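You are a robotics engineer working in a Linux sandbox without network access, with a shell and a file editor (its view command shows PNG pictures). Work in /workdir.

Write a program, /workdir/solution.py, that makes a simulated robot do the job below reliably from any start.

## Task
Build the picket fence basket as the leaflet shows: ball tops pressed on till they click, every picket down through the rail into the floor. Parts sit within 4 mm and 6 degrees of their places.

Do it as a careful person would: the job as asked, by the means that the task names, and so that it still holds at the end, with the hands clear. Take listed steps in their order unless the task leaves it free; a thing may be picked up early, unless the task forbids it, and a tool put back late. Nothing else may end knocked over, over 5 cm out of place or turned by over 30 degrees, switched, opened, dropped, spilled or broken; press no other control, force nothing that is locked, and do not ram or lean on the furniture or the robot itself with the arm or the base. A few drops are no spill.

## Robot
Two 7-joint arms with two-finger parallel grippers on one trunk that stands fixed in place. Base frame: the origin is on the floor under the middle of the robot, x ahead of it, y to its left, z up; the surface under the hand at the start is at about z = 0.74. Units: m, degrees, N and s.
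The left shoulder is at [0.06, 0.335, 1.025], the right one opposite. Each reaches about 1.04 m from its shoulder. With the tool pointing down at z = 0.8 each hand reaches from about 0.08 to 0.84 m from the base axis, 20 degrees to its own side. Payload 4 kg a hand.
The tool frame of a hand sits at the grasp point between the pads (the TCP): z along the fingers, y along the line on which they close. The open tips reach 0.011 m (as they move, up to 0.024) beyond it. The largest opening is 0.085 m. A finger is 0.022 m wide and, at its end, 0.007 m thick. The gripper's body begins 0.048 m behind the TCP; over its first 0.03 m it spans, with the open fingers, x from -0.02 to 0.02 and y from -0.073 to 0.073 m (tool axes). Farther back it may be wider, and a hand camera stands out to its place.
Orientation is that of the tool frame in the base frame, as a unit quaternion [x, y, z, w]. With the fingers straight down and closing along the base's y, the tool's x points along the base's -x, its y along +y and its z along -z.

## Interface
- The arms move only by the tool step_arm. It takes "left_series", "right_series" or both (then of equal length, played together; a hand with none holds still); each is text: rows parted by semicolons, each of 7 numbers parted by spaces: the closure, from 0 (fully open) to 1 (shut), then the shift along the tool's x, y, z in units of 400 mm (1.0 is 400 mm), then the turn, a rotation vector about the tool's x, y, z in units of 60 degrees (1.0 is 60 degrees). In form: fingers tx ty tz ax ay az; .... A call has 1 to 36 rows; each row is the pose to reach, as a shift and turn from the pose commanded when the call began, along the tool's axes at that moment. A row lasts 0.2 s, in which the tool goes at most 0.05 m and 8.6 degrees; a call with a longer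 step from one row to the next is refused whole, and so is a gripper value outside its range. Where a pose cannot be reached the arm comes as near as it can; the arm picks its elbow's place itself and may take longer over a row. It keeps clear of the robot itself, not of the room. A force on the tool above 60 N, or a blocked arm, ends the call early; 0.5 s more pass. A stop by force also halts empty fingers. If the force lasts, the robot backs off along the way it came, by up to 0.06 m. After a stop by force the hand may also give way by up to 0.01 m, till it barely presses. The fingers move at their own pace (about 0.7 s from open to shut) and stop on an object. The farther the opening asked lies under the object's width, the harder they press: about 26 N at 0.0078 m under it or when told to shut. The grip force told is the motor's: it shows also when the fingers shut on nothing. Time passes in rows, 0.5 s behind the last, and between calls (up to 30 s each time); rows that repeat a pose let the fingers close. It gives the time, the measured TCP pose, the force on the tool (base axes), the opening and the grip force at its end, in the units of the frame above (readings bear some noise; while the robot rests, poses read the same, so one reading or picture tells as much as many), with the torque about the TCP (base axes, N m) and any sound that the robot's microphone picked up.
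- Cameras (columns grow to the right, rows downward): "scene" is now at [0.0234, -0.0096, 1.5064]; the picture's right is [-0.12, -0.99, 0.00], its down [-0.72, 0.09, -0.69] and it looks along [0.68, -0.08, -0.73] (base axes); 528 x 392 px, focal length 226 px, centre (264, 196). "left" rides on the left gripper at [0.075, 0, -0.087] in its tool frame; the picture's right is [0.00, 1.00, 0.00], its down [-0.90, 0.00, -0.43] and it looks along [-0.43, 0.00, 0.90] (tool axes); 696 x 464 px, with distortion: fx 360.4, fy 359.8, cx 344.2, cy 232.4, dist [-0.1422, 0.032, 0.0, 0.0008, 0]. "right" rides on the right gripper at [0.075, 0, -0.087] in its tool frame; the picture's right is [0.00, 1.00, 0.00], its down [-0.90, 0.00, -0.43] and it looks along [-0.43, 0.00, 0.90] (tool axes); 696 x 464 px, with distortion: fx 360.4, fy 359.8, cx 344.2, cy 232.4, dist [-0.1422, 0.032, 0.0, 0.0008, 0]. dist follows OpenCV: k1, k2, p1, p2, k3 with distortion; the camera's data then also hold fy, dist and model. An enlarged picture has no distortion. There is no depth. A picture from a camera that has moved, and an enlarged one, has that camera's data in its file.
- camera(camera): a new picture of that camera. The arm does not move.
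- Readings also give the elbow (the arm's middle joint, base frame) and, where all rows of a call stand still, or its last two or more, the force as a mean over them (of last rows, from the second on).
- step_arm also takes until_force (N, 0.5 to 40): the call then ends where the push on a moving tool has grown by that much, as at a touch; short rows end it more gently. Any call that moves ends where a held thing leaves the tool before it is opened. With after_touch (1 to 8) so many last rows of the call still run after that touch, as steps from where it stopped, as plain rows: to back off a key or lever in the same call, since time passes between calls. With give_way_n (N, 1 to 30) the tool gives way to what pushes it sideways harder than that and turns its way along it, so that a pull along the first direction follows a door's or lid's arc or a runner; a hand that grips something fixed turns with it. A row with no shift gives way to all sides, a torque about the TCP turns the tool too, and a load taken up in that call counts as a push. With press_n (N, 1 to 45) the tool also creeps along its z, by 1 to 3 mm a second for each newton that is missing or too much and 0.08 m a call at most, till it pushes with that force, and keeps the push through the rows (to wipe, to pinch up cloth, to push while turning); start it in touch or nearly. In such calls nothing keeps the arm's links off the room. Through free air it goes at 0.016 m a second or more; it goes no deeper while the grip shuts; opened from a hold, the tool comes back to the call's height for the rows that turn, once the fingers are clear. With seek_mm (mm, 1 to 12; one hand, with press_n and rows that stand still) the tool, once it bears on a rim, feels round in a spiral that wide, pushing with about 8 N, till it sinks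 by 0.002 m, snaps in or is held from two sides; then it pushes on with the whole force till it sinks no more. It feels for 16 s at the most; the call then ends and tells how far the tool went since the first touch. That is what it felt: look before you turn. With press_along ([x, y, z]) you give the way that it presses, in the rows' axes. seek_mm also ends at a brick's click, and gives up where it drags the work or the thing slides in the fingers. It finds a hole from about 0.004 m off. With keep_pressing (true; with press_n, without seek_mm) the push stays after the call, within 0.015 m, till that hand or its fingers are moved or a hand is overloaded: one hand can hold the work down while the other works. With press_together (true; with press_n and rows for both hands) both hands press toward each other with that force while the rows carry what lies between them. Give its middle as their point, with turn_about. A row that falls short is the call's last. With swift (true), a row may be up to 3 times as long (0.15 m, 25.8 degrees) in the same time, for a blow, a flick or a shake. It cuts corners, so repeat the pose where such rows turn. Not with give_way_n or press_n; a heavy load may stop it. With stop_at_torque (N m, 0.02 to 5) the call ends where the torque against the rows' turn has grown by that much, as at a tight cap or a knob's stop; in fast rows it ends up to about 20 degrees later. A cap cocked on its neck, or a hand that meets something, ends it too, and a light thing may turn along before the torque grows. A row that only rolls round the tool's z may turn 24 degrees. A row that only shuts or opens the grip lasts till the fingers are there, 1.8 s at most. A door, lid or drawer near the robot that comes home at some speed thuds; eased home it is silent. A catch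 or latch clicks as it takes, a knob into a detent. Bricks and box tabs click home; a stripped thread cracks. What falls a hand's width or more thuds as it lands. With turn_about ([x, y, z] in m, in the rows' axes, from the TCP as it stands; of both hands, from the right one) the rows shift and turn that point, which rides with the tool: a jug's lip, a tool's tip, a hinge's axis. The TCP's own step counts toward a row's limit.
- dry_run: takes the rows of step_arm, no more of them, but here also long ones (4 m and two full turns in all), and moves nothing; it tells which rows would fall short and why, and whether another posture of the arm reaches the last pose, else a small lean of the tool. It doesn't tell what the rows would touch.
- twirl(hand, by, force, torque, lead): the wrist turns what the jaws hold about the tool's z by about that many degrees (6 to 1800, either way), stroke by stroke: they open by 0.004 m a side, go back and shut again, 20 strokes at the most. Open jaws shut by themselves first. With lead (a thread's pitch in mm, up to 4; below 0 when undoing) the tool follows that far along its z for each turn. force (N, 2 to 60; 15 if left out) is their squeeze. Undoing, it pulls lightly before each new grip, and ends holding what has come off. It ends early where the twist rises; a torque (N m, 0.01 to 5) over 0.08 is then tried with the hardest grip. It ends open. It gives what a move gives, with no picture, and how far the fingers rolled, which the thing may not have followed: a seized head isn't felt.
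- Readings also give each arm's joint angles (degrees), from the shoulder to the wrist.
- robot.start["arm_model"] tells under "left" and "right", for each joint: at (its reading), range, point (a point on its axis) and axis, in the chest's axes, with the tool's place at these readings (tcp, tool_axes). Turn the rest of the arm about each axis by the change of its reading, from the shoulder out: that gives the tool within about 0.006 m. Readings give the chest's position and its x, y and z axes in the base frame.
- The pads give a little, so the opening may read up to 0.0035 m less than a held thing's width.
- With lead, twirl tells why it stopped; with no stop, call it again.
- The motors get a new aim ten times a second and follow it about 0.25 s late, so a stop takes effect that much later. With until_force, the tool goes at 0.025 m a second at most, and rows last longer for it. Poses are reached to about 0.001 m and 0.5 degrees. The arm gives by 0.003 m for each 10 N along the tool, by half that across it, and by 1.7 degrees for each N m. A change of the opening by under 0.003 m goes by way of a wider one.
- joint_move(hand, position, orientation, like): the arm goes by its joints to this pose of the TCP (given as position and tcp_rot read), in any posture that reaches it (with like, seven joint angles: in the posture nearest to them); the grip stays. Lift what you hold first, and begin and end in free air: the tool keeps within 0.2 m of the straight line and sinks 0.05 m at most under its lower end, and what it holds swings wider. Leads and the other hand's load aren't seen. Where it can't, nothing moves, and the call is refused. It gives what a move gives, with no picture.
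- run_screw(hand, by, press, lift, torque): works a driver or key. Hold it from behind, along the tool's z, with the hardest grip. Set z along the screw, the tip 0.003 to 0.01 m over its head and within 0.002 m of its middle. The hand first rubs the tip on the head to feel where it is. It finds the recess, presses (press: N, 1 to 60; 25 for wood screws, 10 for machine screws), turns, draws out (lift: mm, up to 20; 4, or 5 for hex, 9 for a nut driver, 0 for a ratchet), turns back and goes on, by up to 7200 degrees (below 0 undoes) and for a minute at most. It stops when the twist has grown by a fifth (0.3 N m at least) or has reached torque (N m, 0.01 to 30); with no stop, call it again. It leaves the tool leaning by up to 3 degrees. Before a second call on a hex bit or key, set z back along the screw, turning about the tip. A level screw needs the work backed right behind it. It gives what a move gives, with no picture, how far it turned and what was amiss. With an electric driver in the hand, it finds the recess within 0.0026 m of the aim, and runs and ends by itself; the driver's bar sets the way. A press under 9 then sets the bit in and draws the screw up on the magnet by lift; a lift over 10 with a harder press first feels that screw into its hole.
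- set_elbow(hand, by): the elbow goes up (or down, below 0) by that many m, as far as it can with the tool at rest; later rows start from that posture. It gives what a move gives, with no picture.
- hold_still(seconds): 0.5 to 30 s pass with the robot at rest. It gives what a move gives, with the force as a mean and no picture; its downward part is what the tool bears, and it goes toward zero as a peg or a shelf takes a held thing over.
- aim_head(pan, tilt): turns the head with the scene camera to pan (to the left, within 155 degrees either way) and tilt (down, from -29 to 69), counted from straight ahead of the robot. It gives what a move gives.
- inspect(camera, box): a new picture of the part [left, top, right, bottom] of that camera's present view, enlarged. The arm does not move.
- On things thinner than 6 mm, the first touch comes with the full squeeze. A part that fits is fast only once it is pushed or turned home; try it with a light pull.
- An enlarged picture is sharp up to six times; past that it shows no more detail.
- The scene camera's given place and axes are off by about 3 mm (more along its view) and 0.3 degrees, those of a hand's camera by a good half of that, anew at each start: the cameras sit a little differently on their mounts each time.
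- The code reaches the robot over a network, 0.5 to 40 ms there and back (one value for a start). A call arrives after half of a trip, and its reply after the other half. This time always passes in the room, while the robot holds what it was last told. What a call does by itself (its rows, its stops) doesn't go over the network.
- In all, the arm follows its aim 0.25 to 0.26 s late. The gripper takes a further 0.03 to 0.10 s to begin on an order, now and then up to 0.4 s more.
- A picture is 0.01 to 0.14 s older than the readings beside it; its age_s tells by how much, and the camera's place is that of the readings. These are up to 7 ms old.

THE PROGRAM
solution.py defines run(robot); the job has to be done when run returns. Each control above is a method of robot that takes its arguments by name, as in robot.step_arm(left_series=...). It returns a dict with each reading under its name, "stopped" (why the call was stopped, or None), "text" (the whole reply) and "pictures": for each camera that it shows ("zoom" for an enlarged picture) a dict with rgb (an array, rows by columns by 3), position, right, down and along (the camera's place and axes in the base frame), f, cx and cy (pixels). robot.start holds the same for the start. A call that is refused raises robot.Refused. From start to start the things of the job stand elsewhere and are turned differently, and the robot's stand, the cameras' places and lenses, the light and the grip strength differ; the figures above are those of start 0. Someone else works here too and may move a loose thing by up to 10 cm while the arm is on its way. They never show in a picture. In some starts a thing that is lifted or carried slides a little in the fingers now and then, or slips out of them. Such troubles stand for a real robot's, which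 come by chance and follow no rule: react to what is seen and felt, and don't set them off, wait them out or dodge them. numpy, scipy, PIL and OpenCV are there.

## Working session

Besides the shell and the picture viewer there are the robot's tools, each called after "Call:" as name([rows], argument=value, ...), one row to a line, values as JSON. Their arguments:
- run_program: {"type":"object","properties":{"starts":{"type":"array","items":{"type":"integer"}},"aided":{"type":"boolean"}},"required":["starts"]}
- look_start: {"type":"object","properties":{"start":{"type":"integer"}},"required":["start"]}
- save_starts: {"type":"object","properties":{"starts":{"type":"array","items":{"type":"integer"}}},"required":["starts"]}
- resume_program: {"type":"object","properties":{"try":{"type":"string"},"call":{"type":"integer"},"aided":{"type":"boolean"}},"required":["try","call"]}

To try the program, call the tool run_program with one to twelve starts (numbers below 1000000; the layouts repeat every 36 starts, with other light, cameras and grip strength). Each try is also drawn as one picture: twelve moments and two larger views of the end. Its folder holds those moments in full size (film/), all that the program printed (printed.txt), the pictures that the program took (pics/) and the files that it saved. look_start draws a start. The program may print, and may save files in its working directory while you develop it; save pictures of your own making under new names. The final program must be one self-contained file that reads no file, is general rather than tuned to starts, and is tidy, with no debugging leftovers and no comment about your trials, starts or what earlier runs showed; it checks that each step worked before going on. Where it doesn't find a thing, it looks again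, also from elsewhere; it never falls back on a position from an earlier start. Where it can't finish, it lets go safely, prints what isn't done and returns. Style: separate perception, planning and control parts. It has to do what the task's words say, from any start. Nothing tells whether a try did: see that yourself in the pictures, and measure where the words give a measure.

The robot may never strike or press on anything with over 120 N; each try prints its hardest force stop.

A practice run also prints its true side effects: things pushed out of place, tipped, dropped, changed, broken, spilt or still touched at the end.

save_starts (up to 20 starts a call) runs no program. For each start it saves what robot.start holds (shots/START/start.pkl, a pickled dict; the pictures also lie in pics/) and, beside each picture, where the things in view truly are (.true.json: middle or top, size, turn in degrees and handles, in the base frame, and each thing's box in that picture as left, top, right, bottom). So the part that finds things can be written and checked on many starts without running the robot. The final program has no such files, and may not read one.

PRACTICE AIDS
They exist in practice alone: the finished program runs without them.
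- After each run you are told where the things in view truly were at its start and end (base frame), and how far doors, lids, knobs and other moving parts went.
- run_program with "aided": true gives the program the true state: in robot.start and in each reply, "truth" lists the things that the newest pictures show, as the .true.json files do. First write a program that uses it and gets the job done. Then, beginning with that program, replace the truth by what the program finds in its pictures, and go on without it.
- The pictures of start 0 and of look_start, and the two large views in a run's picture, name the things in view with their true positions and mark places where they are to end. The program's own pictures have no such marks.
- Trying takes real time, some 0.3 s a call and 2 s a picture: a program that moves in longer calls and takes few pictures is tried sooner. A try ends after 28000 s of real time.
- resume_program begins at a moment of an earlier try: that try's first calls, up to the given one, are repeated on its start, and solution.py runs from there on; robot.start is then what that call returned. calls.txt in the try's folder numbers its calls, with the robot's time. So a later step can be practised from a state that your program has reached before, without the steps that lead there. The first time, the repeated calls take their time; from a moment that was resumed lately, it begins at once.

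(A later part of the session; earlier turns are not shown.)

```bash
cd /workdir && wc -l src/*.py dev/*.py && cat src/10_head.py src/20_kit.py src/30_view.py
```

```text
  104 src/10_head.py
   64 src/20_kit.py
  255 src/30_view.py
  123 src/40_find.py
  267 src/50_plan.py
  156 src/55_grasp.py
   87 src/60_control.py
  307 src/70_job.py
   67 dev/base.py
   43 dev/cmap.py
   56 dev/debug.py
   26 dev/lib.py
    9 dev/mont.py
   12 dev/ortho.py
   49 dev/probe_lib.py
   51 dev/survey.py
   20 dev/t_ik.py
   31 dev/t_plan.py
   29 dev/t_post.py
   11 dev/tile.py
   35 dev/u.py
 1802 total
"""Builds the picket fence basket in the leaflet's order: posts, rail, ball tops, pickets.

Parts of this file:
  kit and geometry   the shapes of the kit and small pose helpers
  perception         finds the tray and the parts in pictures
  planning           reach, collisions, grasps and paths
  control            moves the hands and takes the pictures
  job                the leaflet's steps, each with its check

Lengths are in metres and angles in degrees. A pose is a 4 x 4 matrix in the base frame.
"""
import itertools
from collections import defaultdict
from dataclasses import dataclass
from functools import cache

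import cv2
import numpy as np
from scipy import ndimage
from scipy.optimize import least_squares
from scipy.spatial.transform import Rotation


class Setback(Exception):
    """A step did not go as planned; the job may look again and retry it."""


# ----------------------------------------------------------------------------------------------
# Geometry
# ----------------------------------------------------------------------------------------------

EX, EY, EZ = np.eye(3)


def unit(v):
    v = np.asarray(v, float)
    return v / np.maximum(np.linalg.norm(v, axis=-1, keepdims=True), 1e-12)


def shift(x, y=None, z=None):
    pose = np.eye(4)
    pose[:3, 3] = x if y is None else (x, y, z)
    return pose


def turn(rotation_vector):
    pose = np.eye(4)
    pose[:3, :3] = cv2.Rodrigues(np.radians(np.asarray(rotation_vector, float)))[0]
    return pose


def inverse(pose):
    return np.linalg.inv(pose)


def origin(pose):
    return pose[..., :3, 3]


def axis(pose, i):
    return pose[..., :3, i]


def carry(pose, points):
    """Points given in the frame of a pose, in the frame that the pose is given in."""
    return np.asarray(points, float) @ pose[:3, :3].T + pose[:3, 3]


def turn_of(pose):
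    return Rotation.from_matrix(pose[:3, :3]).as_rotvec(degrees=True)


def yaw_of(pose):
    return np.degrees(np.arctan2(pose[1, 0], pose[0, 0]))


def tilt_of(pose):
    return np.degrees(np.arccos(np.clip(pose[2, 2], -1, 1)))


def gap(a, b):
    """Distance and angle between two poses."""
    return np.linalg.norm(origin(a) - origin(b)), np.linalg.norm(turn_of(inverse(a) @ b))


def swing(a, b):
    """Rotation vector of the shortest turn from direction a to direction b."""
    normal = np.cross(a, b)
    return unit(normal) * np.degrees(np.arctan2(np.linalg.norm(normal), np.dot(a, b)))


def nudge(pose, step):
    """The pose shifted by step[:3] and turned by step[3:], both in its own axes."""
    return pose @ shift(step[:3]) @ turn(step[3:])


def raised(pose, height):
    return shift(0, 0, height) @ pose


def wrap(angle):
    return (angle + 180) % 360 - 180


# ----------------------------------------------------------------------------------------------
# The kit. Its frame lies in the middle of the basket floor's top face, x toward the back.
# A part's frame lies in the middle of its foot; that of a ball top in the middle of its ball.
# ----------------------------------------------------------------------------------------------

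MAT_Z, TABLE_Z = -0.020, -0.032
TABLE_HEIGHT, BENCH_HALF = 0.740, 0.650
MAT_X, MAT_Y = (-0.200, 0.115), (-0.375, 0.375)
FLOOR_HALF, RAIL_HALF, RAIL_WINDOW = (0.078, 0.102), (0.076, 0.100), (0.052, 0.076)
RAIL_THICKNESS, RAIL_SEAT = 0.008, 0.082
HOLES = [(0.064, -0.088), (0.064, 0.088), (-0.064, -0.088), (-0.064, 0.088)]
FLOOR_HOLE_RADIUS, RAIL_HOLE_RADIUS, SLOT_HALF = 0.0072, 0.0066, (0.0043, 0.0138)

POST_SEAT, PICKET_SEAT, BALL_SEAT = -0.015, -0.016, 0.109
BALL_RADIUS, COLLAR_RADIUS, BALL_LYING_TILT = 0.012, 0.0095, 81.6
LEAFLET_HALF, LEAFLET_HEIGHT, LEAFLET_LEAN = 0.210, 0.297, 30


@dataclass(frozen=True)
class Shape:
    """A part as its half width at each height. Parts with no thickness are round."""
    name: str
    profile: tuple
    thickness: float = 0.0

    @property
    def foot(self):
        return self.profile[0][0]

    @property
    def top(self):
        return self.profile[-1][0]


POST = Shape("post", ((0, 0.006), (0.015, 0.006), (0.015, 0.009), (0.097, 0.009),
                      (0.097, 0.005), (0.116, 0.005)))
BALL = Shape("ball top", ((-0.019, COLLAR_RADIUS), (-0.007, COLLAR_RADIUS), (-0.002, BALL_RADIUS),
                          (0.002, BALL_RADIUS), (0.008, 0.009), (0.011, 0.004)))
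PICKET = Shape("picket", ((0, 0.012), (0.126, 0.012), (0.140, 0)), 0.005)
HEART = Shape("heart picket", ((0, 0.012), (0.130, 0.012), (0.146, 0.024), (0.158, 0.025),
                               (0.167, 0.015)), 0.006)
RAIL = Shape("rail", ((0, RAIL_HALF[1]), (RAIL_THICKNESS, RAIL_HALF[1])), 2 * RAIL_HALF[0])

# The leaflet's steps 5 and 6: colour, place and turn of each picket.
PICKET_PLACES = [
    ("white", 0.021, 0.088, 90), ("white", -0.021, 0.088, 90), ("white", 0.064, 0.0, 0),
    ("white", 0.021, -0.088, 90), ("white", -0.021, -0.088, 90),
    ("pink", 0.064, 0.043, 0), ("pink", 0.064, -0.043, 0),
    ("pink", -0.064, 0.043, 0), ("pink", -0.064, -0.043, 0), ("red", -0.064, 0.0, 0),
]

# The tray's own holders: their sockets, and their blocks as (x from, x to, y from, y to, top).
POST_SOCKETS = [(-0.140, 0.169 + 0.054 * i, -0.017) for i in range(4)]
PICKET_SOCKETS = [(x, -0.170 - 0.055 * i, MAT_Z)
                  for x, count in ((-0.140, 3), (-0.050, 3), (0.040, 4)) for i in range(count)]
RAIL_REST = (0.020, 0.250, -0.006)
TRAY_BLOCKS = [
    (-0.078, 0.078, -0.102, 0.102, 0.0), (-0.155, -0.125, 0.146, 0.354, 0.004),
    (-0.153, -0.127, -0.303, -0.147, 0.003), (-0.063, -0.037, -0.303, -0.147, 0.003),
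    (0.027, 0.053, -0.358, -0.147, 0.003),
    (-0.064, 0.104, 0.183, 0.191, -0.006), (-0.064, 0.104, 0.309, 0.317, -0.006),
]


# ----------------------------------------------------------------------------------------------
# Perception
# ----------------------------------------------------------------------------------------------

class View:
    """A picture with its camera's pose, corrected for the camera's seat, colour cast and offset."""

    def __init__(self, picture, seat=np.zeros(6), gain=1.0, offset=0.0):
        self.rgb = (np.asarray(picture["rgb"]) * gain).astype(np.float32)
        self.log = np.log(self.rgb + 8)
        self.told = shift(np.asarray(picture["position"]) - offset)
        axes = np.column_stack([picture[name] for name in ("right", "down", "along")])
        self.told[:3, :3] = Rotation.from_matrix(axes).as_matrix()
        self.pose = nudge(self.told, seat)
        self.focal = np.array([picture["f"], picture.get("fy", picture["f"])])
        self.centre = np.array([picture["cx"], picture["cy"]]) - 0.5
        self.lens = np.asarray(picture.get("dist", np.zeros(5)), float)
        self.size = np.array(self.rgb.shape[1::-1])

    @property
    def eye(self):
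        return origin(self.pose)

    def project(self, points, pose=None):
        local = carry(inverse(self.pose if pose is None else pose), points)
        depth = np.maximum(local[..., 2], 1e-3)
        x, y = local[..., 0] / depth, local[..., 1] / depth
        k1, k2, p1, p2, k3 = self.lens
        r2 = np.minimum(x * x + y * y, 4)
        k = 1 + r2 * (k1 + r2 * (k2 + r2 * k3))
        bent = [x * k + 2 * p1 * x * y + p2 * (r2 + 2 * x * x),
                y * k + 2 * p2 * x * y + p1 * (r2 + 2 * y * y)]
        return np.stack(bent, -1) * self.focal + self.centre

    def rays(self, pixels):
        bent = (np.asarray(pixels, float) - self.centre) / self.focal
        flat = cv2.undistortPoints(bent.reshape(-1, 1, 2), np.eye(3), self.lens).reshape(bent.shape)
        return unit(np.concatenate([flat, np.ones_like(flat[..., :1])], -1)) @ self.pose[:3, :3].T

    def on_level(self, pixels, z):
        rays = self.rays(pixels)
        return self.eye + rays * (z - self.eye[2]) / np.minimum(rays[..., 2:], -1e-3)

    def pixel_size(self, points):
        return np.maximum((points - self.eye) @ axis(self.pose, 2), 1e-3) / self.focal[0]

    def inside(self, pixels, border=1):
        return np.all((pixels >= border) & (pixels <= self.size - 1 - border), -1)

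    def sample(self, image, pixels):
        flat = np.clip(pixels, -1e4, 1e4).astype(np.float32).reshape(-1, pixels.shape[-2], 2)
        values = cv2.remap(image, flat, None, cv2.INTER_LINEAR, borderMode=cv2.BORDER_REPLICATE)
        return values.reshape(pixels.shape[:-1] + image.shape[2:])

    def colours(self, points):
        """Logarithms of red, green and blue at these points."""
        return self.sample(self.log, self.project(points))


def warmth(log_colours):
    """High on wood, low on the teal mat."""
    return log_colours[..., 0] - log_colours[..., 2]


def redness(log_colours):
    return log_colours[..., 0] - log_colours[..., 1]


def plane_grid(xs, ys, z):
    x, y = np.meshgrid(xs, ys, indexing="ij")
    return np.stack([x, y, np.full_like(x, z)], -1)


# An outline is an array of edge samples, each a point, its tangent and its outward normal.

def edge_line(start, end, outward, spacing=0.004):
    start, end = np.array(start, float), np.array(end, float)
    count = max(1, round(np.linalg.norm(end - start) / spacing))
    return np.array([[start + (end - start) * (i + 0.5) / count, unit(end - start), outward]
                     for i in range(count)])


def edge_rectangle(x, y, z, half, outward, spacing=0.004):
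    centre, sides = np.array([x, y, z]), []
    for normal, along, a, b in ((EX, EY, *half), (EY, EX, *half[::-1])):
        for sign in (-1, 1):
            middle, reach = centre + sign * a * normal, (b - 0.0015) * along
            sides.append(edge_line(middle - reach, middle + reach, sign * outward * normal, spacing))
    return np.concatenate(sides)


def edge_circle(centre, radius, outward, first=EX, second=EY, count=12):
    angles = np.arange(count)[:, None] * 2 * np.pi / count
    radial = np.cos(angles) * first + np.sin(angles) * second
    tangent = np.cos(angles) * second - np.sin(angles) * first
    return np.stack([np.asarray(centre) + radius * radial, tangent, outward * radial], 1)


def carry_outline(pose, outline):
    moved = outline @ pose[:3, :3].T
    moved[:, 0] += origin(pose)
    return moved


def openings_outline(z, hole_radius):
    slots = [edge_rectangle(x, y, z, SLOT_HALF[::-1] if turned else SLOT_HALF, -1)
             for _, x, y, turned in PICKET_PLACES]
    return np.concatenate(slots + [edge_circle((x, y, z), hole_radius, -1) for x, y in HOLES])


def skyline(outline, eye):
    """The part of a top face's rim whose side wall is hidden from the eye."""
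    return outline[np.sum(outline[:, 2] * (eye - outline[:, 0]), 1) < 0]


def floor_outline(eye):
    rim = edge_rectangle(0, 0, 0, FLOOR_HALF, 1)
    return np.concatenate([openings_outline(0, FLOOR_HOLE_RADIUS), skyline(rim, eye)])


def rail_outline(eye):
    rim = np.concatenate([edge_rectangle(0, 0, RAIL_THICKNESS, RAIL_HALF, 1),
                          edge_rectangle(0, 0, RAIL_THICKNESS, RAIL_WINDOW, -1)])
    return np.concatenate([openings_outline(RAIL_THICKNESS, RAIL_HOLE_RADIUS), skyline(rim, eye)])


def darker_outside(slopes):
    return -slopes[..., 0]


def any_change(slopes):
    grey = slopes.mean(-1, keepdims=True)
    return np.sqrt(grey[..., 0] ** 2 + 6 * np.sum((slopes - grey) ** 2, -1))


class EdgeMatch:
    """The picture's edges that lie within some reach of an outline's samples."""

    def __init__(self, view, pose, outline, reach, contrast, camera=None):
        placed = carry_outline(pose, outline)
        points = placed[:, 0]
        pixels = view.project(points, camera)
        tangent = unit(view.project(points + 1e-4 * placed[:, 1], camera) - pixels)
        outward = view.project(points + 1e-4 * placed[:, 2], camera) - pixels
        normal = tangent[:, ::-1] * (1, -1)
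        normal *= np.sign(np.sum(normal * outward, 1))[:, None]
        scale = view.pixel_size(points)
        count = int(np.clip(2 * reach / np.median(scale), 4, 160)) + 4
        steps = np.arange(-count, count + 1) / 2
        track = pixels[:, None] + steps[:, None] * normal[:, None]
        profile = np.mean([view.sample(view.rgb, track + side * tangent[:, None])
                           for side in (-2, -1, 0, 1, 2)], 0)
        slopes = ndimage.gaussian_filter1d(profile, 1.6, axis=1, order=1)
        strength = contrast(slopes / (profile.mean(1, keepdims=True) + 15))[:, 3:-3]
        best = np.argmax(strength[:, 1:-1], 1) + 1
        before, peak, after = (strength[np.arange(len(best)), best + i] for i in (-1, 0, 1))
        offset = steps[3:-3][best] + 0.25 * (after - before) / np.maximum(2 * peak - before - after, 1e-6)
        self.shown = view.inside(track[:, 0]) & view.inside(track[:, -1])
        keep = self.shown & (peak > 0.008) & (peak >= np.maximum(before, after))
        self.view, self.points, self.scale = view, outline[keep, 0], scale[keep]
        self.normal, self.edges = normal[keep], (pixels + offset[:, None] * normal)[keep]

    def misses(self, pose, camera=None):
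        """How far each sample lies off its edge."""
        pixels = self.view.project(carry(pose, self.points), camera)
        return np.sum((pixels - self.edges) * self.normal, 1) * self.scale


def tempered(misses, scale):
    """Residuals whose squares grow only slowly for samples that caught a wrong edge."""
    return np.sign(misses) * np.sqrt(np.log1p((misses / scale) ** 2))


def fit_outline(views, pose, outline_for, freedom, reaches, contrast=darker_outside):
    """Refines a pose on picture edges. Gives the pose and the share of its outline that was seen.

    freedom: the expected error along and about each of the pose's own axes; 0 holds it fixed.
    """
    freedom, start = np.array(freedom, float), pose
    free = np.diag(freedom)[:, freedom > 0]
    state = np.zeros(free.shape[1])
    for reach in reaches:
        matches = [EdgeMatch(view, pose, outline_for(carry(inverse(pose), view.eye)), reach, contrast)
                   for view in views]

        def residuals(trial):
            misses = np.concatenate([match.misses(nudge(start, free @ trial)) for match in matches])
            return np.concatenate([tempered(misses, reach / 4), trial])

        state = least_squares(residuals, state, method="lm", max_nfev=200).x
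        pose = nudge(start, free @ state)
    hits = sum(np.sum(np.abs(match.misses(pose)) < np.maximum(0.0005, match.scale)) for match in matches)
    return pose, hits / max(sum(match.shown.sum() for match in matches), 20)


def calibrate(views_by_camera, kit):
    """Fits the kit's pose and each camera's seat to views of the floor from several sides."""
    names = list(views_by_camera)
    kit_freedom = np.array([0.02, 0.02, 0.0001, 0, 0, 3])
    seat_freedom = np.array([0.0015] * 3 + [0.15] * 3) / 4

    def unpack(state):
        seats = {name: state[6 * i + 6:6 * i + 12] * seat_freedom * (2 if name == "scene" else 1)
                 for i, name in enumerate(names)}
        return nudge(kit, state[:6] * kit_freedom), seats

    matches = []
    for name in names:
        for view in views_by_camera[name]:
            seen, share = fit_outline([view], kit, floor_outline, [0.02, 0.02, 0.005, 0.3, 0.3, 3],
                                      (0.008, 0.004, 0.002, 0.001))
            if share > 0.4:
                outline = floor_outline(carry(inverse(seen), view.eye))
                matches.append((name, EdgeMatch(view, seen, outline, 0.0008, darker_outside)))

    def residuals(state, scale):
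        pose, seats = unpack(state)
        misses = [match.misses(pose, nudge(match.view.told, seats[name])) for name, match in matches]
        return np.concatenate([tempered(miss, scale) for miss in misses] + [state * 0.0003 / scale])

    state = np.zeros(6 + 6 * len(names))
    for scale in (0.004, 0.0003):
        state = least_squares(residuals, state, args=(scale,), method="lm").x
    used = {name: sum(other == name for other, _ in matches) for name in names}
    return *unpack(state), used


def find_kit(view):
    """The kit's rough pose from an overview: the teal mat with its wooden floor and blocks."""
    cell, z = 0.005, TABLE_HEIGHT - TABLE_Z
    xs, ys = np.arange(0.0, 1.1, cell), np.arange(-0.9, 0.9, cell)
    plan = warmth(view.colours(plane_grid(xs, ys, z - 0.008))).astype(np.float32)
    around = plane_grid(np.arange(-70, 56) * cell, np.arange(-90, 91) * cell, 0)
    best = (0.4, None)
    for yaw in range(-24, 25, 2):
        x, y, _ = np.moveaxis(carry(turn(-yaw * EZ), around), -1, 0)

        def within(x0, x1, y0, y1, margin=0.0):
            return (x > x0 - margin) & (x < x1 + margin) & (y > y0 - margin) & (y < y1 + margin)

        wood = ~within(*MAT_X, *MAT_Y)
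        for block in TRAY_BLOCKS:
            wood |= within(*block[:4])
        known = within(*MAT_X, *MAT_Y, 0.03) & ~within(-0.13, 0.2, -0.42, -0.14)
        scores = cv2.matchTemplate(plan, wood.astype(np.float32), cv2.TM_CCOEFF_NORMED,
                                   mask=known.astype(np.float32))
        scores = np.where(np.abs(scores) <= 1, scores, 0)
        i, j = np.unravel_index(np.argmax(scores), scores.shape)
        if scores[i, j] > best[0]:
            best = scores[i, j], shift(xs[i + 70], ys[j + 90], z) @ turn(yaw * EZ)
    if best[1] is None:
        return None
    return fit_outline([view], best[1], floor_outline, [0.01, 0.01, 0, 0, 0, 1], (0.008, 0.006))[0]
```

```bash
cd /workdir && cat src/40_find.py src/50_plan.py
```

```text
def colour_gain(view, kit):
    """The factors that give the basket's floor the colour of pine in even light."""
    middle = plane_grid(np.linspace(-0.05, 0.05, 30), np.linspace(-0.07, 0.07, 30), 0)
    seen = view.sample(view.rgb, view.project(carry(kit, middle)))
    return np.array([190, 150, 98]) / np.maximum(np.median(seen, (0, 1)), 10)


def bluer_inside(slopes):
    return -slopes[..., 2]


def leaflet_outline(_eye=None):
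    ridge = carry(turn(LEAFLET_LEAN * EY), LEAFLET_HEIGHT * EZ)
    side = LEAFLET_HALF * EY
    return np.concatenate([edge_line(a, b, outward, 0.03) for a, b, outward in (
        (-side, side, -unit(ridge)), (ridge - side, ridge + side, unit(ridge)),
        (side, ridge + side, EY), (-side, ridge - side, -EY))])


def find_leaflet(view, kit):
    """The pose of the standing leaflet's lower front edge, by its white margin; None if not seen."""
    outline = leaflet_outline()[::2]
    feet = carry(kit, plane_grid(np.arange(0.1, 0.42, 0.008), np.arange(-0.4, 0.45, 0.008), TABLE_Z))
    feet, blue, best = feet.reshape(-1, 1, 3), cv2.GaussianBlur(view.log[..., 2], (0, 0), 0.7), (0.12, None)
    for yaw in range(-36, 37, 3):
        points, _, outward = np.moveaxis(carry_outline(turn((yaw + yaw_of(kit)) * EZ), outline), 1, 0)
        inner, outer = (view.sample(blue, view.project(feet + points + step * outward)) for step in (-0.009, 0.009))
        scores = np.clip(inner - outer, -0.3, 0.3).mean(1)
        if scores.max() > best[0]:
            best = scores.max(), shift(feet[np.argmax(scores), 0]) @ turn((yaw + yaw_of(kit)) * EZ)
    if best[1] is None:
        return None
    return fit_outline([view], best[1], leaflet_outline, [0.02, 0.02, 0, 0, 0, 5], (0.015, 0.008), bluer_inside)[0]


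PALE_RIM = 0.0005  # the outermost rim of a ball top mirrors its surroundings and isn't gold


def goldness(log_colours):
    return log_colours[..., 1] - log_colours[..., 2] - 0.7 * np.abs(redness(log_colours) - 0.15)


def gold_patches(view):
    gold = goldness(cv2.GaussianBlur(view.log, (0, 0), 1)) > 0.5
    contours, _ = cv2.findContours(gold.astype(np.uint8), cv2.RETR_EXTERNAL, cv2.CHAIN_APPROX_NONE)
    return [contour[:, 0] for contour in contours if len(contour) > 8]


def spot_balls(view, kit, leaflet):
    """Rough places of gold things as large as a ball top, each with the share of a ball that shows."""
    page = None if leaflet is None else cv2.convexHull(
        view.project(carry(leaflet, leaflet_outline()[:, 0])).astype(np.float32))
    spots = []
    for patch in gold_patches(view):
        place = view.on_level(patch.mean(0), origin(kit)[2] - 0.008)
        rays, way = view.rays(patch), unit(place - view.eye)
        across = unit(np.cross(way, axis(view.pose, 0)))
        rim = rays @ np.column_stack([across, np.cross(way, across)]) * np.linalg.norm(place - view.eye)
        rim = (rim / BALL_RADIUS).astype(np.float32)
        share, radius = cv2.contourArea(rim) / np.pi, cv2.minEnclosingCircle(rim)[1]
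        printed = page is not None and cv2.pointPolygonTest(page, patch.mean(0), True) > 3
        nearby = np.all(np.abs(carry(inverse(kit), place)[:2]) < (0.36, 0.62))
        if nearby and not printed and 0.2 < share < 1.8 and 0.7 < radius < 1.6 and share > 0.35 * radius ** 2:
            spots.append((place, share))
    return spots


def ball_misses(pose, eyes, rays):
    """How far rays pass outside a ball top, which is a convex collar under a convex head."""
    way = origin(pose) - eyes
    offsets = rays * np.sum(way * rays, 1, keepdims=True) - way
    first, angles = unit(offsets)[:, None], np.radians(np.arange(-90, 91, 6))[:, None]
    normals = np.cos(angles) * first + np.sin(angles) * np.cross(rays[:, None], first)
    rise, (heights, radii) = (normals @ axis(pose, 2))[..., None], np.transpose(BALL.profile)
    extents = rise * heights + np.sqrt(1.000001 - rise ** 2) * radii
    reached = np.sum(normals * offsets[:, None], -1)
    return np.minimum(*(np.max(reached - piece.max(-1), 1) for piece in (extents[..., :2], extents[..., 1:])))


def ball_rim(views, near):
    """Eyes and rays along the rim of the gold patch that lies nearest to a place in each view."""
    rims = []
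    for view in views:
        pixel, radius = view.project(near), BALL_RADIUS / view.pixel_size(near)
        patches = [patch for patch in gold_patches(view) if cv2.contourArea(patch) > radius ** 2]
        if patches:
            patch = min(patches, key=lambda patch: np.linalg.norm(patch.mean(0) - pixel))
            rays = view.rays(patch[np.linspace(0, len(patch) - 1, 90).astype(int)])
            rims.append(np.stack([np.broadcast_to(view.eye, rays.shape), rays]))
    return rims


def measure_ball(views, near):
    """The pose of a standing or lying ball top near a place; None if none shows there."""
    rims = ball_rim(views, near)
    if not rims:
        return None
    eyes, rays = np.concatenate(rims, 1)
    middle = rims[0][1].mean(0)
    centre = eyes[0] + middle * (near[2] - eyes[0, 2]) / middle[2]
    fits = []
    for tilt, heading in [(0, 0)] + [(BALL_LYING_TILT, heading) for heading in range(0, 360, 45)]:
        def pose_of(state):
            return shift(centre + state[:3] * 0.02) @ turn((heading + state[3] * 90) * EZ) @ turn(tilt * EY)

        state = np.zeros(4)
        for scale in (0.003, 0.0004):
            state = least_squares(lambda trial: np.concatenate(
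                [tempered(ball_misses(pose_of(trial), eyes, rays) + PALE_RIM, scale), trial]), state, method="lm").x
        share = np.mean(np.abs(ball_misses(pose_of(state), eyes, rays) + PALE_RIM) < 0.0007)
        fits.append((share - (0.06 if tilt else 0), pose_of(state)))
    share, pose = max(fits, key=lambda fit: fit[0])
    return pose if share > 0.45 else None


def picket_colours(views, pickets):
    """Names the colours of the ten pickets by their rank in redness."""
    face = np.array([(0, y, z) for y in (-0.005, 0, 0.005) for z in np.linspace(0.105, 0.125, 5)])
    reds = [np.median([redness(view.colours(carry(pose, face))) for view in views]) for pose in pickets]
    names = sorted((colour for colour, *_ in PICKET_PLACES), key=["white", "pink", "red"].index)
    return [names[rank] for rank in np.argsort(np.argsort(reds))]


# ----------------------------------------------------------------------------------------------
# Planning
# ----------------------------------------------------------------------------------------------

SIDES = {"left": 1, "right": -1}
FINGERS_DOWN = np.diag([-1.0, 1, -1, 1])
CAMERA_PLACE = np.array([0.075, 0, -0.087])
FULL_OPENING, FINGERTIP = 0.085, 0.024
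ROW_SHIFT, ROW_TURN = 0.045, 7.5


def tool_axes(yaw, pitch=0.0):
    """At yaw 0 the hand's camera is on the robot's side; a positive pitch lifts it."""
    return turn(yaw * EZ) @ FINGERS_DOWN @ turn(pitch * EY)


class Arm:
    """An arm's reach and postures. bench: the tray's pose when first seen, in the bench's middle."""

    SWIVEL = 12

    def __init__(self, side, model, chest):
        self.side, self.sign, self.bench = side, SIDES[side], np.eye(4)
        self.points, self.axes = carry(chest, model["point"]), np.array(model["axis"])
        self.readings, self.limits = np.array(model["at"]), np.array(model["range"])
        self.tool = chest @ shift(model["tcp"])
        self.tool[:3, :3] = np.transpose(model["tool_axes"])
        self.shoulder = self.points[1]
        chain = [*self.points[1::2], origin(self.tool)]
        self.upper, self.fore, self.hand = np.linalg.norm(np.diff(chain, axis=0), axis=1)
        self.straight_tool, _, straight_axes = self.links(np.zeros(7))
        self.senses = np.sign(straight_axes.sum(1))

    @property
    def rest(self):
        y = np.clip(origin(self.bench)[1] + self.sign * (BENCH_HALF - 0.17), -0.46, 0.46)
        return shift(0.46, y, 1.08) @ tool_axes(140 * self.sign)

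    def serves(self, point):
        """Whether the hand may work here while the other one rests."""
        return self.sign * carry(inverse(self.bench), point)[1] > -0.15

    def links(self, joints):
        """The tool's pose and each joint's place and axis."""
        pose, points, axes = np.eye(4), [], []
        for point, joint_axis, angle in zip(self.points, self.axes, joints - self.readings):
            points.append(carry(pose, point))
            axes.append(pose[:3, :3] @ joint_axis)
            pose = pose @ shift(point) @ turn(joint_axis * angle) @ shift(-point)
        return pose @ self.tool, np.array(points), np.array(axes)

    def is_clear(self, joints):
        """Whether a posture is off the joints' ends, the head and whatever stands beside the bench."""
        tool, points, _ = self.links(joints)
        across = carry(inverse(self.bench), [points[3], points[5], origin(tool)])[:, 1]
        return (np.all((joints > self.limits[:, 0] + 2) & (joints < self.limits[:, 1] - 2))
                and np.all(np.abs(across) < BENCH_HALF - 0.105) and np.hypot(*points[3, :2]) > 0.2)

    def tracked(self, joints, path):
        """The postures along a path when the joints move as little as they can."""
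        for goal in path:
            for share in (1 / 3, 1 / 2, 1):
                tool, points, axes = self.links(joints)
                jacobian = np.vstack([np.cross(axes, origin(tool) - points).T, axes.T])
                miss = np.r_[origin(goal) - origin(tool), np.radians(turn_of(goal @ inverse(tool)))]
                step = jacobian.T @ np.linalg.solve(jacobian @ jacobian.T + 1e-6 * np.eye(6), miss)
                joints = joints + share * np.degrees(step)
            yield joints

    def can_follow(self, joints, path):
        return all(self.is_clear(after) and after[3] > 10 and np.abs(after - before).max() < 35
                   for before, after in itertools.pairwise(itertools.chain([joints], self.tracked(joints, path))))

    def posture_for(self, joints, start, path):
        """A posture at start, near the present one, from which the path can be followed; or None."""
        postures = [self.joints(start, swivel) for swivel in (12, 0, 25, -12, 40, -25, 55, -40)]
        return next((posture for posture in postures if self.can_follow(posture, path)
                     and all(map(self.is_clear, np.linspace(joints, posture, 6)[1:]))), None)

    def joints(self, poses, swivel=SWIVEL):
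        """Joint angles, within a few degrees, with the elbow swung outward from its highest place."""
        line = origin(poses) - self.hand * axis(poses, 2) - self.shoulder
        length, along = np.linalg.norm(line, axis=-1, keepdims=True), unit(line)
        left = unit(np.cross(EZ, along))
        aside = np.cos(np.radians(swivel)) * np.cross(along, left) + np.sin(np.radians(swivel)) * self.sign * left
        cosine = np.clip((self.upper ** 2 + length ** 2 - self.fore ** 2) / (2 * self.upper * length),
                         -0.99999, 0.99999)
        upper = cosine * along + np.sqrt(1 - cosine ** 2) * aside
        fore = unit(line - self.upper * upper)
        hinge = unit(np.cross(upper, fore))

        def link_frame(link):
            return np.stack([np.cross(hinge, link), hinge, link], -1)

        def ball_joint(m, way):
            return [np.arctan2(way * m[..., 1, 2], way * m[..., 0, 2]), way * np.arccos(np.clip(m[..., 2, 2], -1, 1)),
                    np.arctan2(way * m[..., 2, 1], -way * m[..., 2, 0])]

        shoulder = link_frame(upper)
        wrist = np.swapaxes(link_frame(fore), -1, -2) @ poses[..., :3, :3] @ self.straight_tool[:3, :3].T
        angles = [*ball_joint(shoulder, np.where(shoulder[..., 2, 0] < 0, 1, -1)),
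                  np.arccos(np.clip(np.sum(upper * fore, -1), -1, 1)), *ball_joint(wrist, 1)]
        return np.degrees(np.stack(angles, -1)) * self.senses

    def strain(self, poses):
        """0 for an easy pose, more near the joints' ends or a straight joint, infinite out of reach."""
        joints = self.joints(poses)
        outward = self.sign * carry(inverse(self.bench), origin(poses) - self.hand * axis(poses, 2))[..., 1]
        bend, wrist, roll = (np.abs(joints[..., i]) for i in (3, 5, 6))
        room = np.stack([bend, self.limits[3, 1] - bend, wrist, self.limits[5, 1] - wrist,
                         self.limits[6, 1] - roll, BENCH_HALF - outward, outward + BENCH_HALF], -1)
        least, easy = np.array([[16, 4, 12, 6, 25, 0.13, 0.38], [40, 14, 25, 20, 75, 0.2, 0.5]])
        strain = 3 * np.sum(np.maximum((easy - room) / (easy - least), 0) ** 2, -1)
        return np.where(np.all(room >= least, -1), strain, np.inf)


def spread(start, end, spacing):
    distance = np.linalg.norm(np.subtract(end, start))
    return np.linspace(start, end, int(np.ceil(distance / spacing)) + 1)


def box_points(low, high, spacing):
    ticks, faces = [spread(a, b, spacing) for a, b in zip(low, high)], []
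    for i in range(3):
        face = ticks[:i] + [ticks[i][[0, -1]]] + ticks[i + 1:]
        faces.append(np.stack(np.meshgrid(*face), -1).reshape(-1, 3))
    return np.concatenate(faces)


@cache
def shape_points(shape, spacing):
    """Points on a part's surface, in its frame."""
    if shape is RAIL:
        points = box_points((-RAIL_HALF[0], -RAIL_HALF[1], 0), (*RAIL_HALF, RAIL_THICKNESS), spacing)
        return points[np.any(np.abs(points[:, :2]) >= RAIL_WINDOW, 1)]
    corners = [(shape.foot, 0), *shape.profile, (shape.top, 0)]
    sections = np.concatenate([spread(a, b, spacing) for a, b in itertools.pairwise(corners)])
    half = shape.thickness / 2
    return np.concatenate([
        box_points((-half, -width, z), (half, width, z), spacing) if half
        else edge_circle(z * EZ, width, 1, count=int(2 * np.pi * width / spacing) + 1)[:, 0]
        for z, width in sections])


@cache
def hand_points(opening, spacing=0.0035):
    """Points on the hand's surface, in the tool frame."""
    inner = opening / 2
    finger = [(FINGERTIP, 0.011, inner + 0.007), (0.018, 0.011, inner + 0.013), (-0.012, 0.011, inner + 0.014),
              (-0.018, 0.015, inner + 0.031), (-0.030, 0.019, inner + 0.035), (-0.066, 0.019, 0.067)]
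    sections = np.concatenate([spread(a, b, spacing) for a, b in itertools.pairwise(finger)])
    finger = np.concatenate([spread((*a, z), (*b, z), spacing) for z, x, y in sections
                             for a, b in itertools.pairwise([(x, inner), (x, y), (-x, y), (-x, inner), (x, inner)])])
    lens = shift(CAMERA_PLACE) @ turn(-25.5 * EY)
    return np.concatenate([
        finger, finger * (1, -1, 1),
        box_points((-0.019, -0.040, -0.048), (0.019, 0.040, -0.048), spacing),
        box_points((-0.055, -0.020, -0.083), (-0.030, 0.020, -0.083), spacing),
        box_points((-0.055, -0.020, -0.125), (-0.055, 0.020, -0.083), spacing * 2),
        box_points((0.035, -0.046, -0.165), (0.080, 0.046, -0.138), spacing * 2),
        shape_points(Shape("wrist", ((-0.200, 0.046), (-0.160, 0.046), (-0.160, 0.038), (-0.100, 0.038))), spacing * 2),
        edge_circle(-0.100 * EZ, 0.038, 1, count=72)[:, 0],
        carry(lens, box_points((-0.013, -0.013, -0.026), (0.013, 0.013, 0), spacing)),
        carry(lens, box_points((-0.050, -0.006, -0.008), (-0.013, 0.006, -0.008), spacing)),
    ])


class Relief:
    """The heights of all that stands on the table, also grown by each of several margins."""

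    CELL, CORNER, CELLS = 0.001, np.array([-0.45, -0.70]), np.array([1050, 1400])
    MARGINS = (0.001, 0.002, 0.004, 0.007, 0.011, 0.020)

    def __init__(self, kit, leaflet, parts):
        self.kit = kit
        self.heights = np.full(self.CELLS, TABLE_Z, np.float32)
        for x0, x1, y0, y1, top in [(*MAT_X, *MAT_Y, MAT_Z)] + TRAY_BLOCKS:
            (i0, i1), (j0, j1) = self.cells(np.array([(x0, y0), (x1, y1)]))
            self.heights[i0:i1 + 1, j0:j1 + 1] = top
        clouds = [carry(pose, shape_points(shape, 0.7 * self.CELL)) for shape, pose in parts]
        if leaflet is not None:
            ridge = carry(turn(LEAFLET_LEAN * EY), LEAFLET_HEIGHT * EZ)
            slopes = np.concatenate([spread(0 * EX, ridge, self.CELL), spread(ridge, 1.7 * ridge[0] * EX, self.CELL)])
            across = spread(-LEAFLET_HALF * EY, LEAFLET_HALF * EY, 0.7 * self.CELL)
            clouds.append(carry(leaflet, (slopes[:, None] + across).reshape(-1, 3)))
        for cloud in clouds:
            local = carry(inverse(kit), cloud)
            np.maximum.at(self.heights, self.cells(local), local[:, 2].astype(np.float32))
        self.grown, grown = [], self.heights
        for before, margin in itertools.pairwise((0,) + self.MARGINS):
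            size = 2 * round((margin - before) / self.CELL) + 1
            grown = cv2.dilate(grown, cv2.getStructuringElement(cv2.MORPH_ELLIPSE, (size, size)))
            self.grown.append(grown + margin / 2)

    def cells(self, local):
        index = np.clip(np.rint((local[..., :2] - self.CORNER) / self.CELL), 0, self.CELLS - 1).astype(int)
        return index[..., 0], index[..., 1]

    def height_at(self, point):
        return origin(self.kit)[2] + self.heights[self.cells(carry(inverse(self.kit), point))]

    def clearance(self, pose, points):
        """The widest margin with which a body can come straight down to this pose; 0 if it can't."""
        local = carry(inverse(self.kit) @ pose, points)
        for margin, grown in zip(self.MARGINS[::-1], self.grown[::-1]):
            local = local[local[:, 2] < grown[self.cells(local)]]
            if not len(local):
                return margin
        return 0.0

    def lift(self, pose, points):
        """How far over this pose a body is free to move sideways."""
        local = carry(inverse(self.kit) @ pose, points)
        return np.max(self.grown[-1][self.cells(local)] - local[:, 2]) + 0.008

    def hover(self, pose, points):
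        return raised(pose, max(self.lift(pose, points), 0))


def straight_path(start, end, step=ROW_SHIFT, twist_like=0.0):
    """Poses a row apart, from after start to end. The lean and the twist change evenly."""
    leans = [swing(-EZ, axis(pose, 2)) for pose in (start, end)]
    yaws = [yaw_of(turn(-lean) @ pose @ FINGERS_DOWN) for lean, pose in zip(leans, (start, end))]
    twist = wrap(yaws[1] - yaws[0] - twist_like) + twist_like
    way, lean = origin(end) - origin(start), leans[1] - leans[0]
    count = max(1, int(np.ceil(max(np.linalg.norm(way) / step, np.hypot(np.linalg.norm(lean), twist) / ROW_TURN))))
    while True:
        path = [shift(origin(start) + way * a) @ turn(leans[0] + lean * a) @ tool_axes(yaws[0] + twist * a)
                for a in np.linspace(0, 1, count + 1)]
        if all(gap(a, b)[1] <= ROW_TURN + 0.5 for a, b in itertools.pairwise(path)):
            return path[1:]
        count += 1


def crossing_path(arm, relief, start, end, points):
    """A path up from start and over all obstacles to a pose at or above end."""
    rolls = arm.joints(np.array([start, end]))[:, 6]
    line = [start] + straight_path(start, end, 0.012, twist_like=arm.sign * (rolls[0] - rolls[1]))
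    needs = np.array([origin(pose)[2] + relief.lift(pose, points) for pose in line])
    needs[[0, -1]] = np.maximum(needs[[0, -1]], (origin(start)[2], origin(end)[2]))
    heights = needs.copy()
    for i, j in itertools.combinations(range(len(line)), 2):
        heights[i:j + 1] = np.maximum(heights[i:j + 1], np.linspace(needs[i], needs[j], j - i + 1))
    arch = [raised(pose, height - origin(pose)[2]) for pose, height in zip(line, heights)]
    path = straight_path(start, arch[0], 0.03) + arch[:1] if heights[0] > origin(start)[2] else [start]
    for pose, following in itertools.pairwise(arch[1:]):
        distance, angle = gap(path[-1], following)
        if distance > ROW_SHIFT or angle > ROW_TURN:
            path += straight_path(path[-1], pose)
    return path + straight_path(path[-1], arch[-1])


def routes(arm, relief, start, end, points):
    """Paths from start to over end: the direct one, then ones by way of easy poses."""
    yield crossing_path(arm, relief, start, end, points)
    for like in (end, start):
        easy = shift(origin(arm.rest) * (1, 0.5, 0.95) - origin(like)) @ like
        first = crossing_path(arm, relief, start, easy, points)
        yield first + crossing_path(arm, relief, first[-1], end, points)


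def viewing_pose(target, yaw, pitch, distance, off_axis=12):
    """A tool pose whose camera sees the target clear of the fingers, this far off the tool's z."""
    return (shift(target) @ tool_axes(yaw, pitch)
            @ shift(-CAMERA_PLACE - distance * axis(turn(-off_axis * EY), 2)))
```

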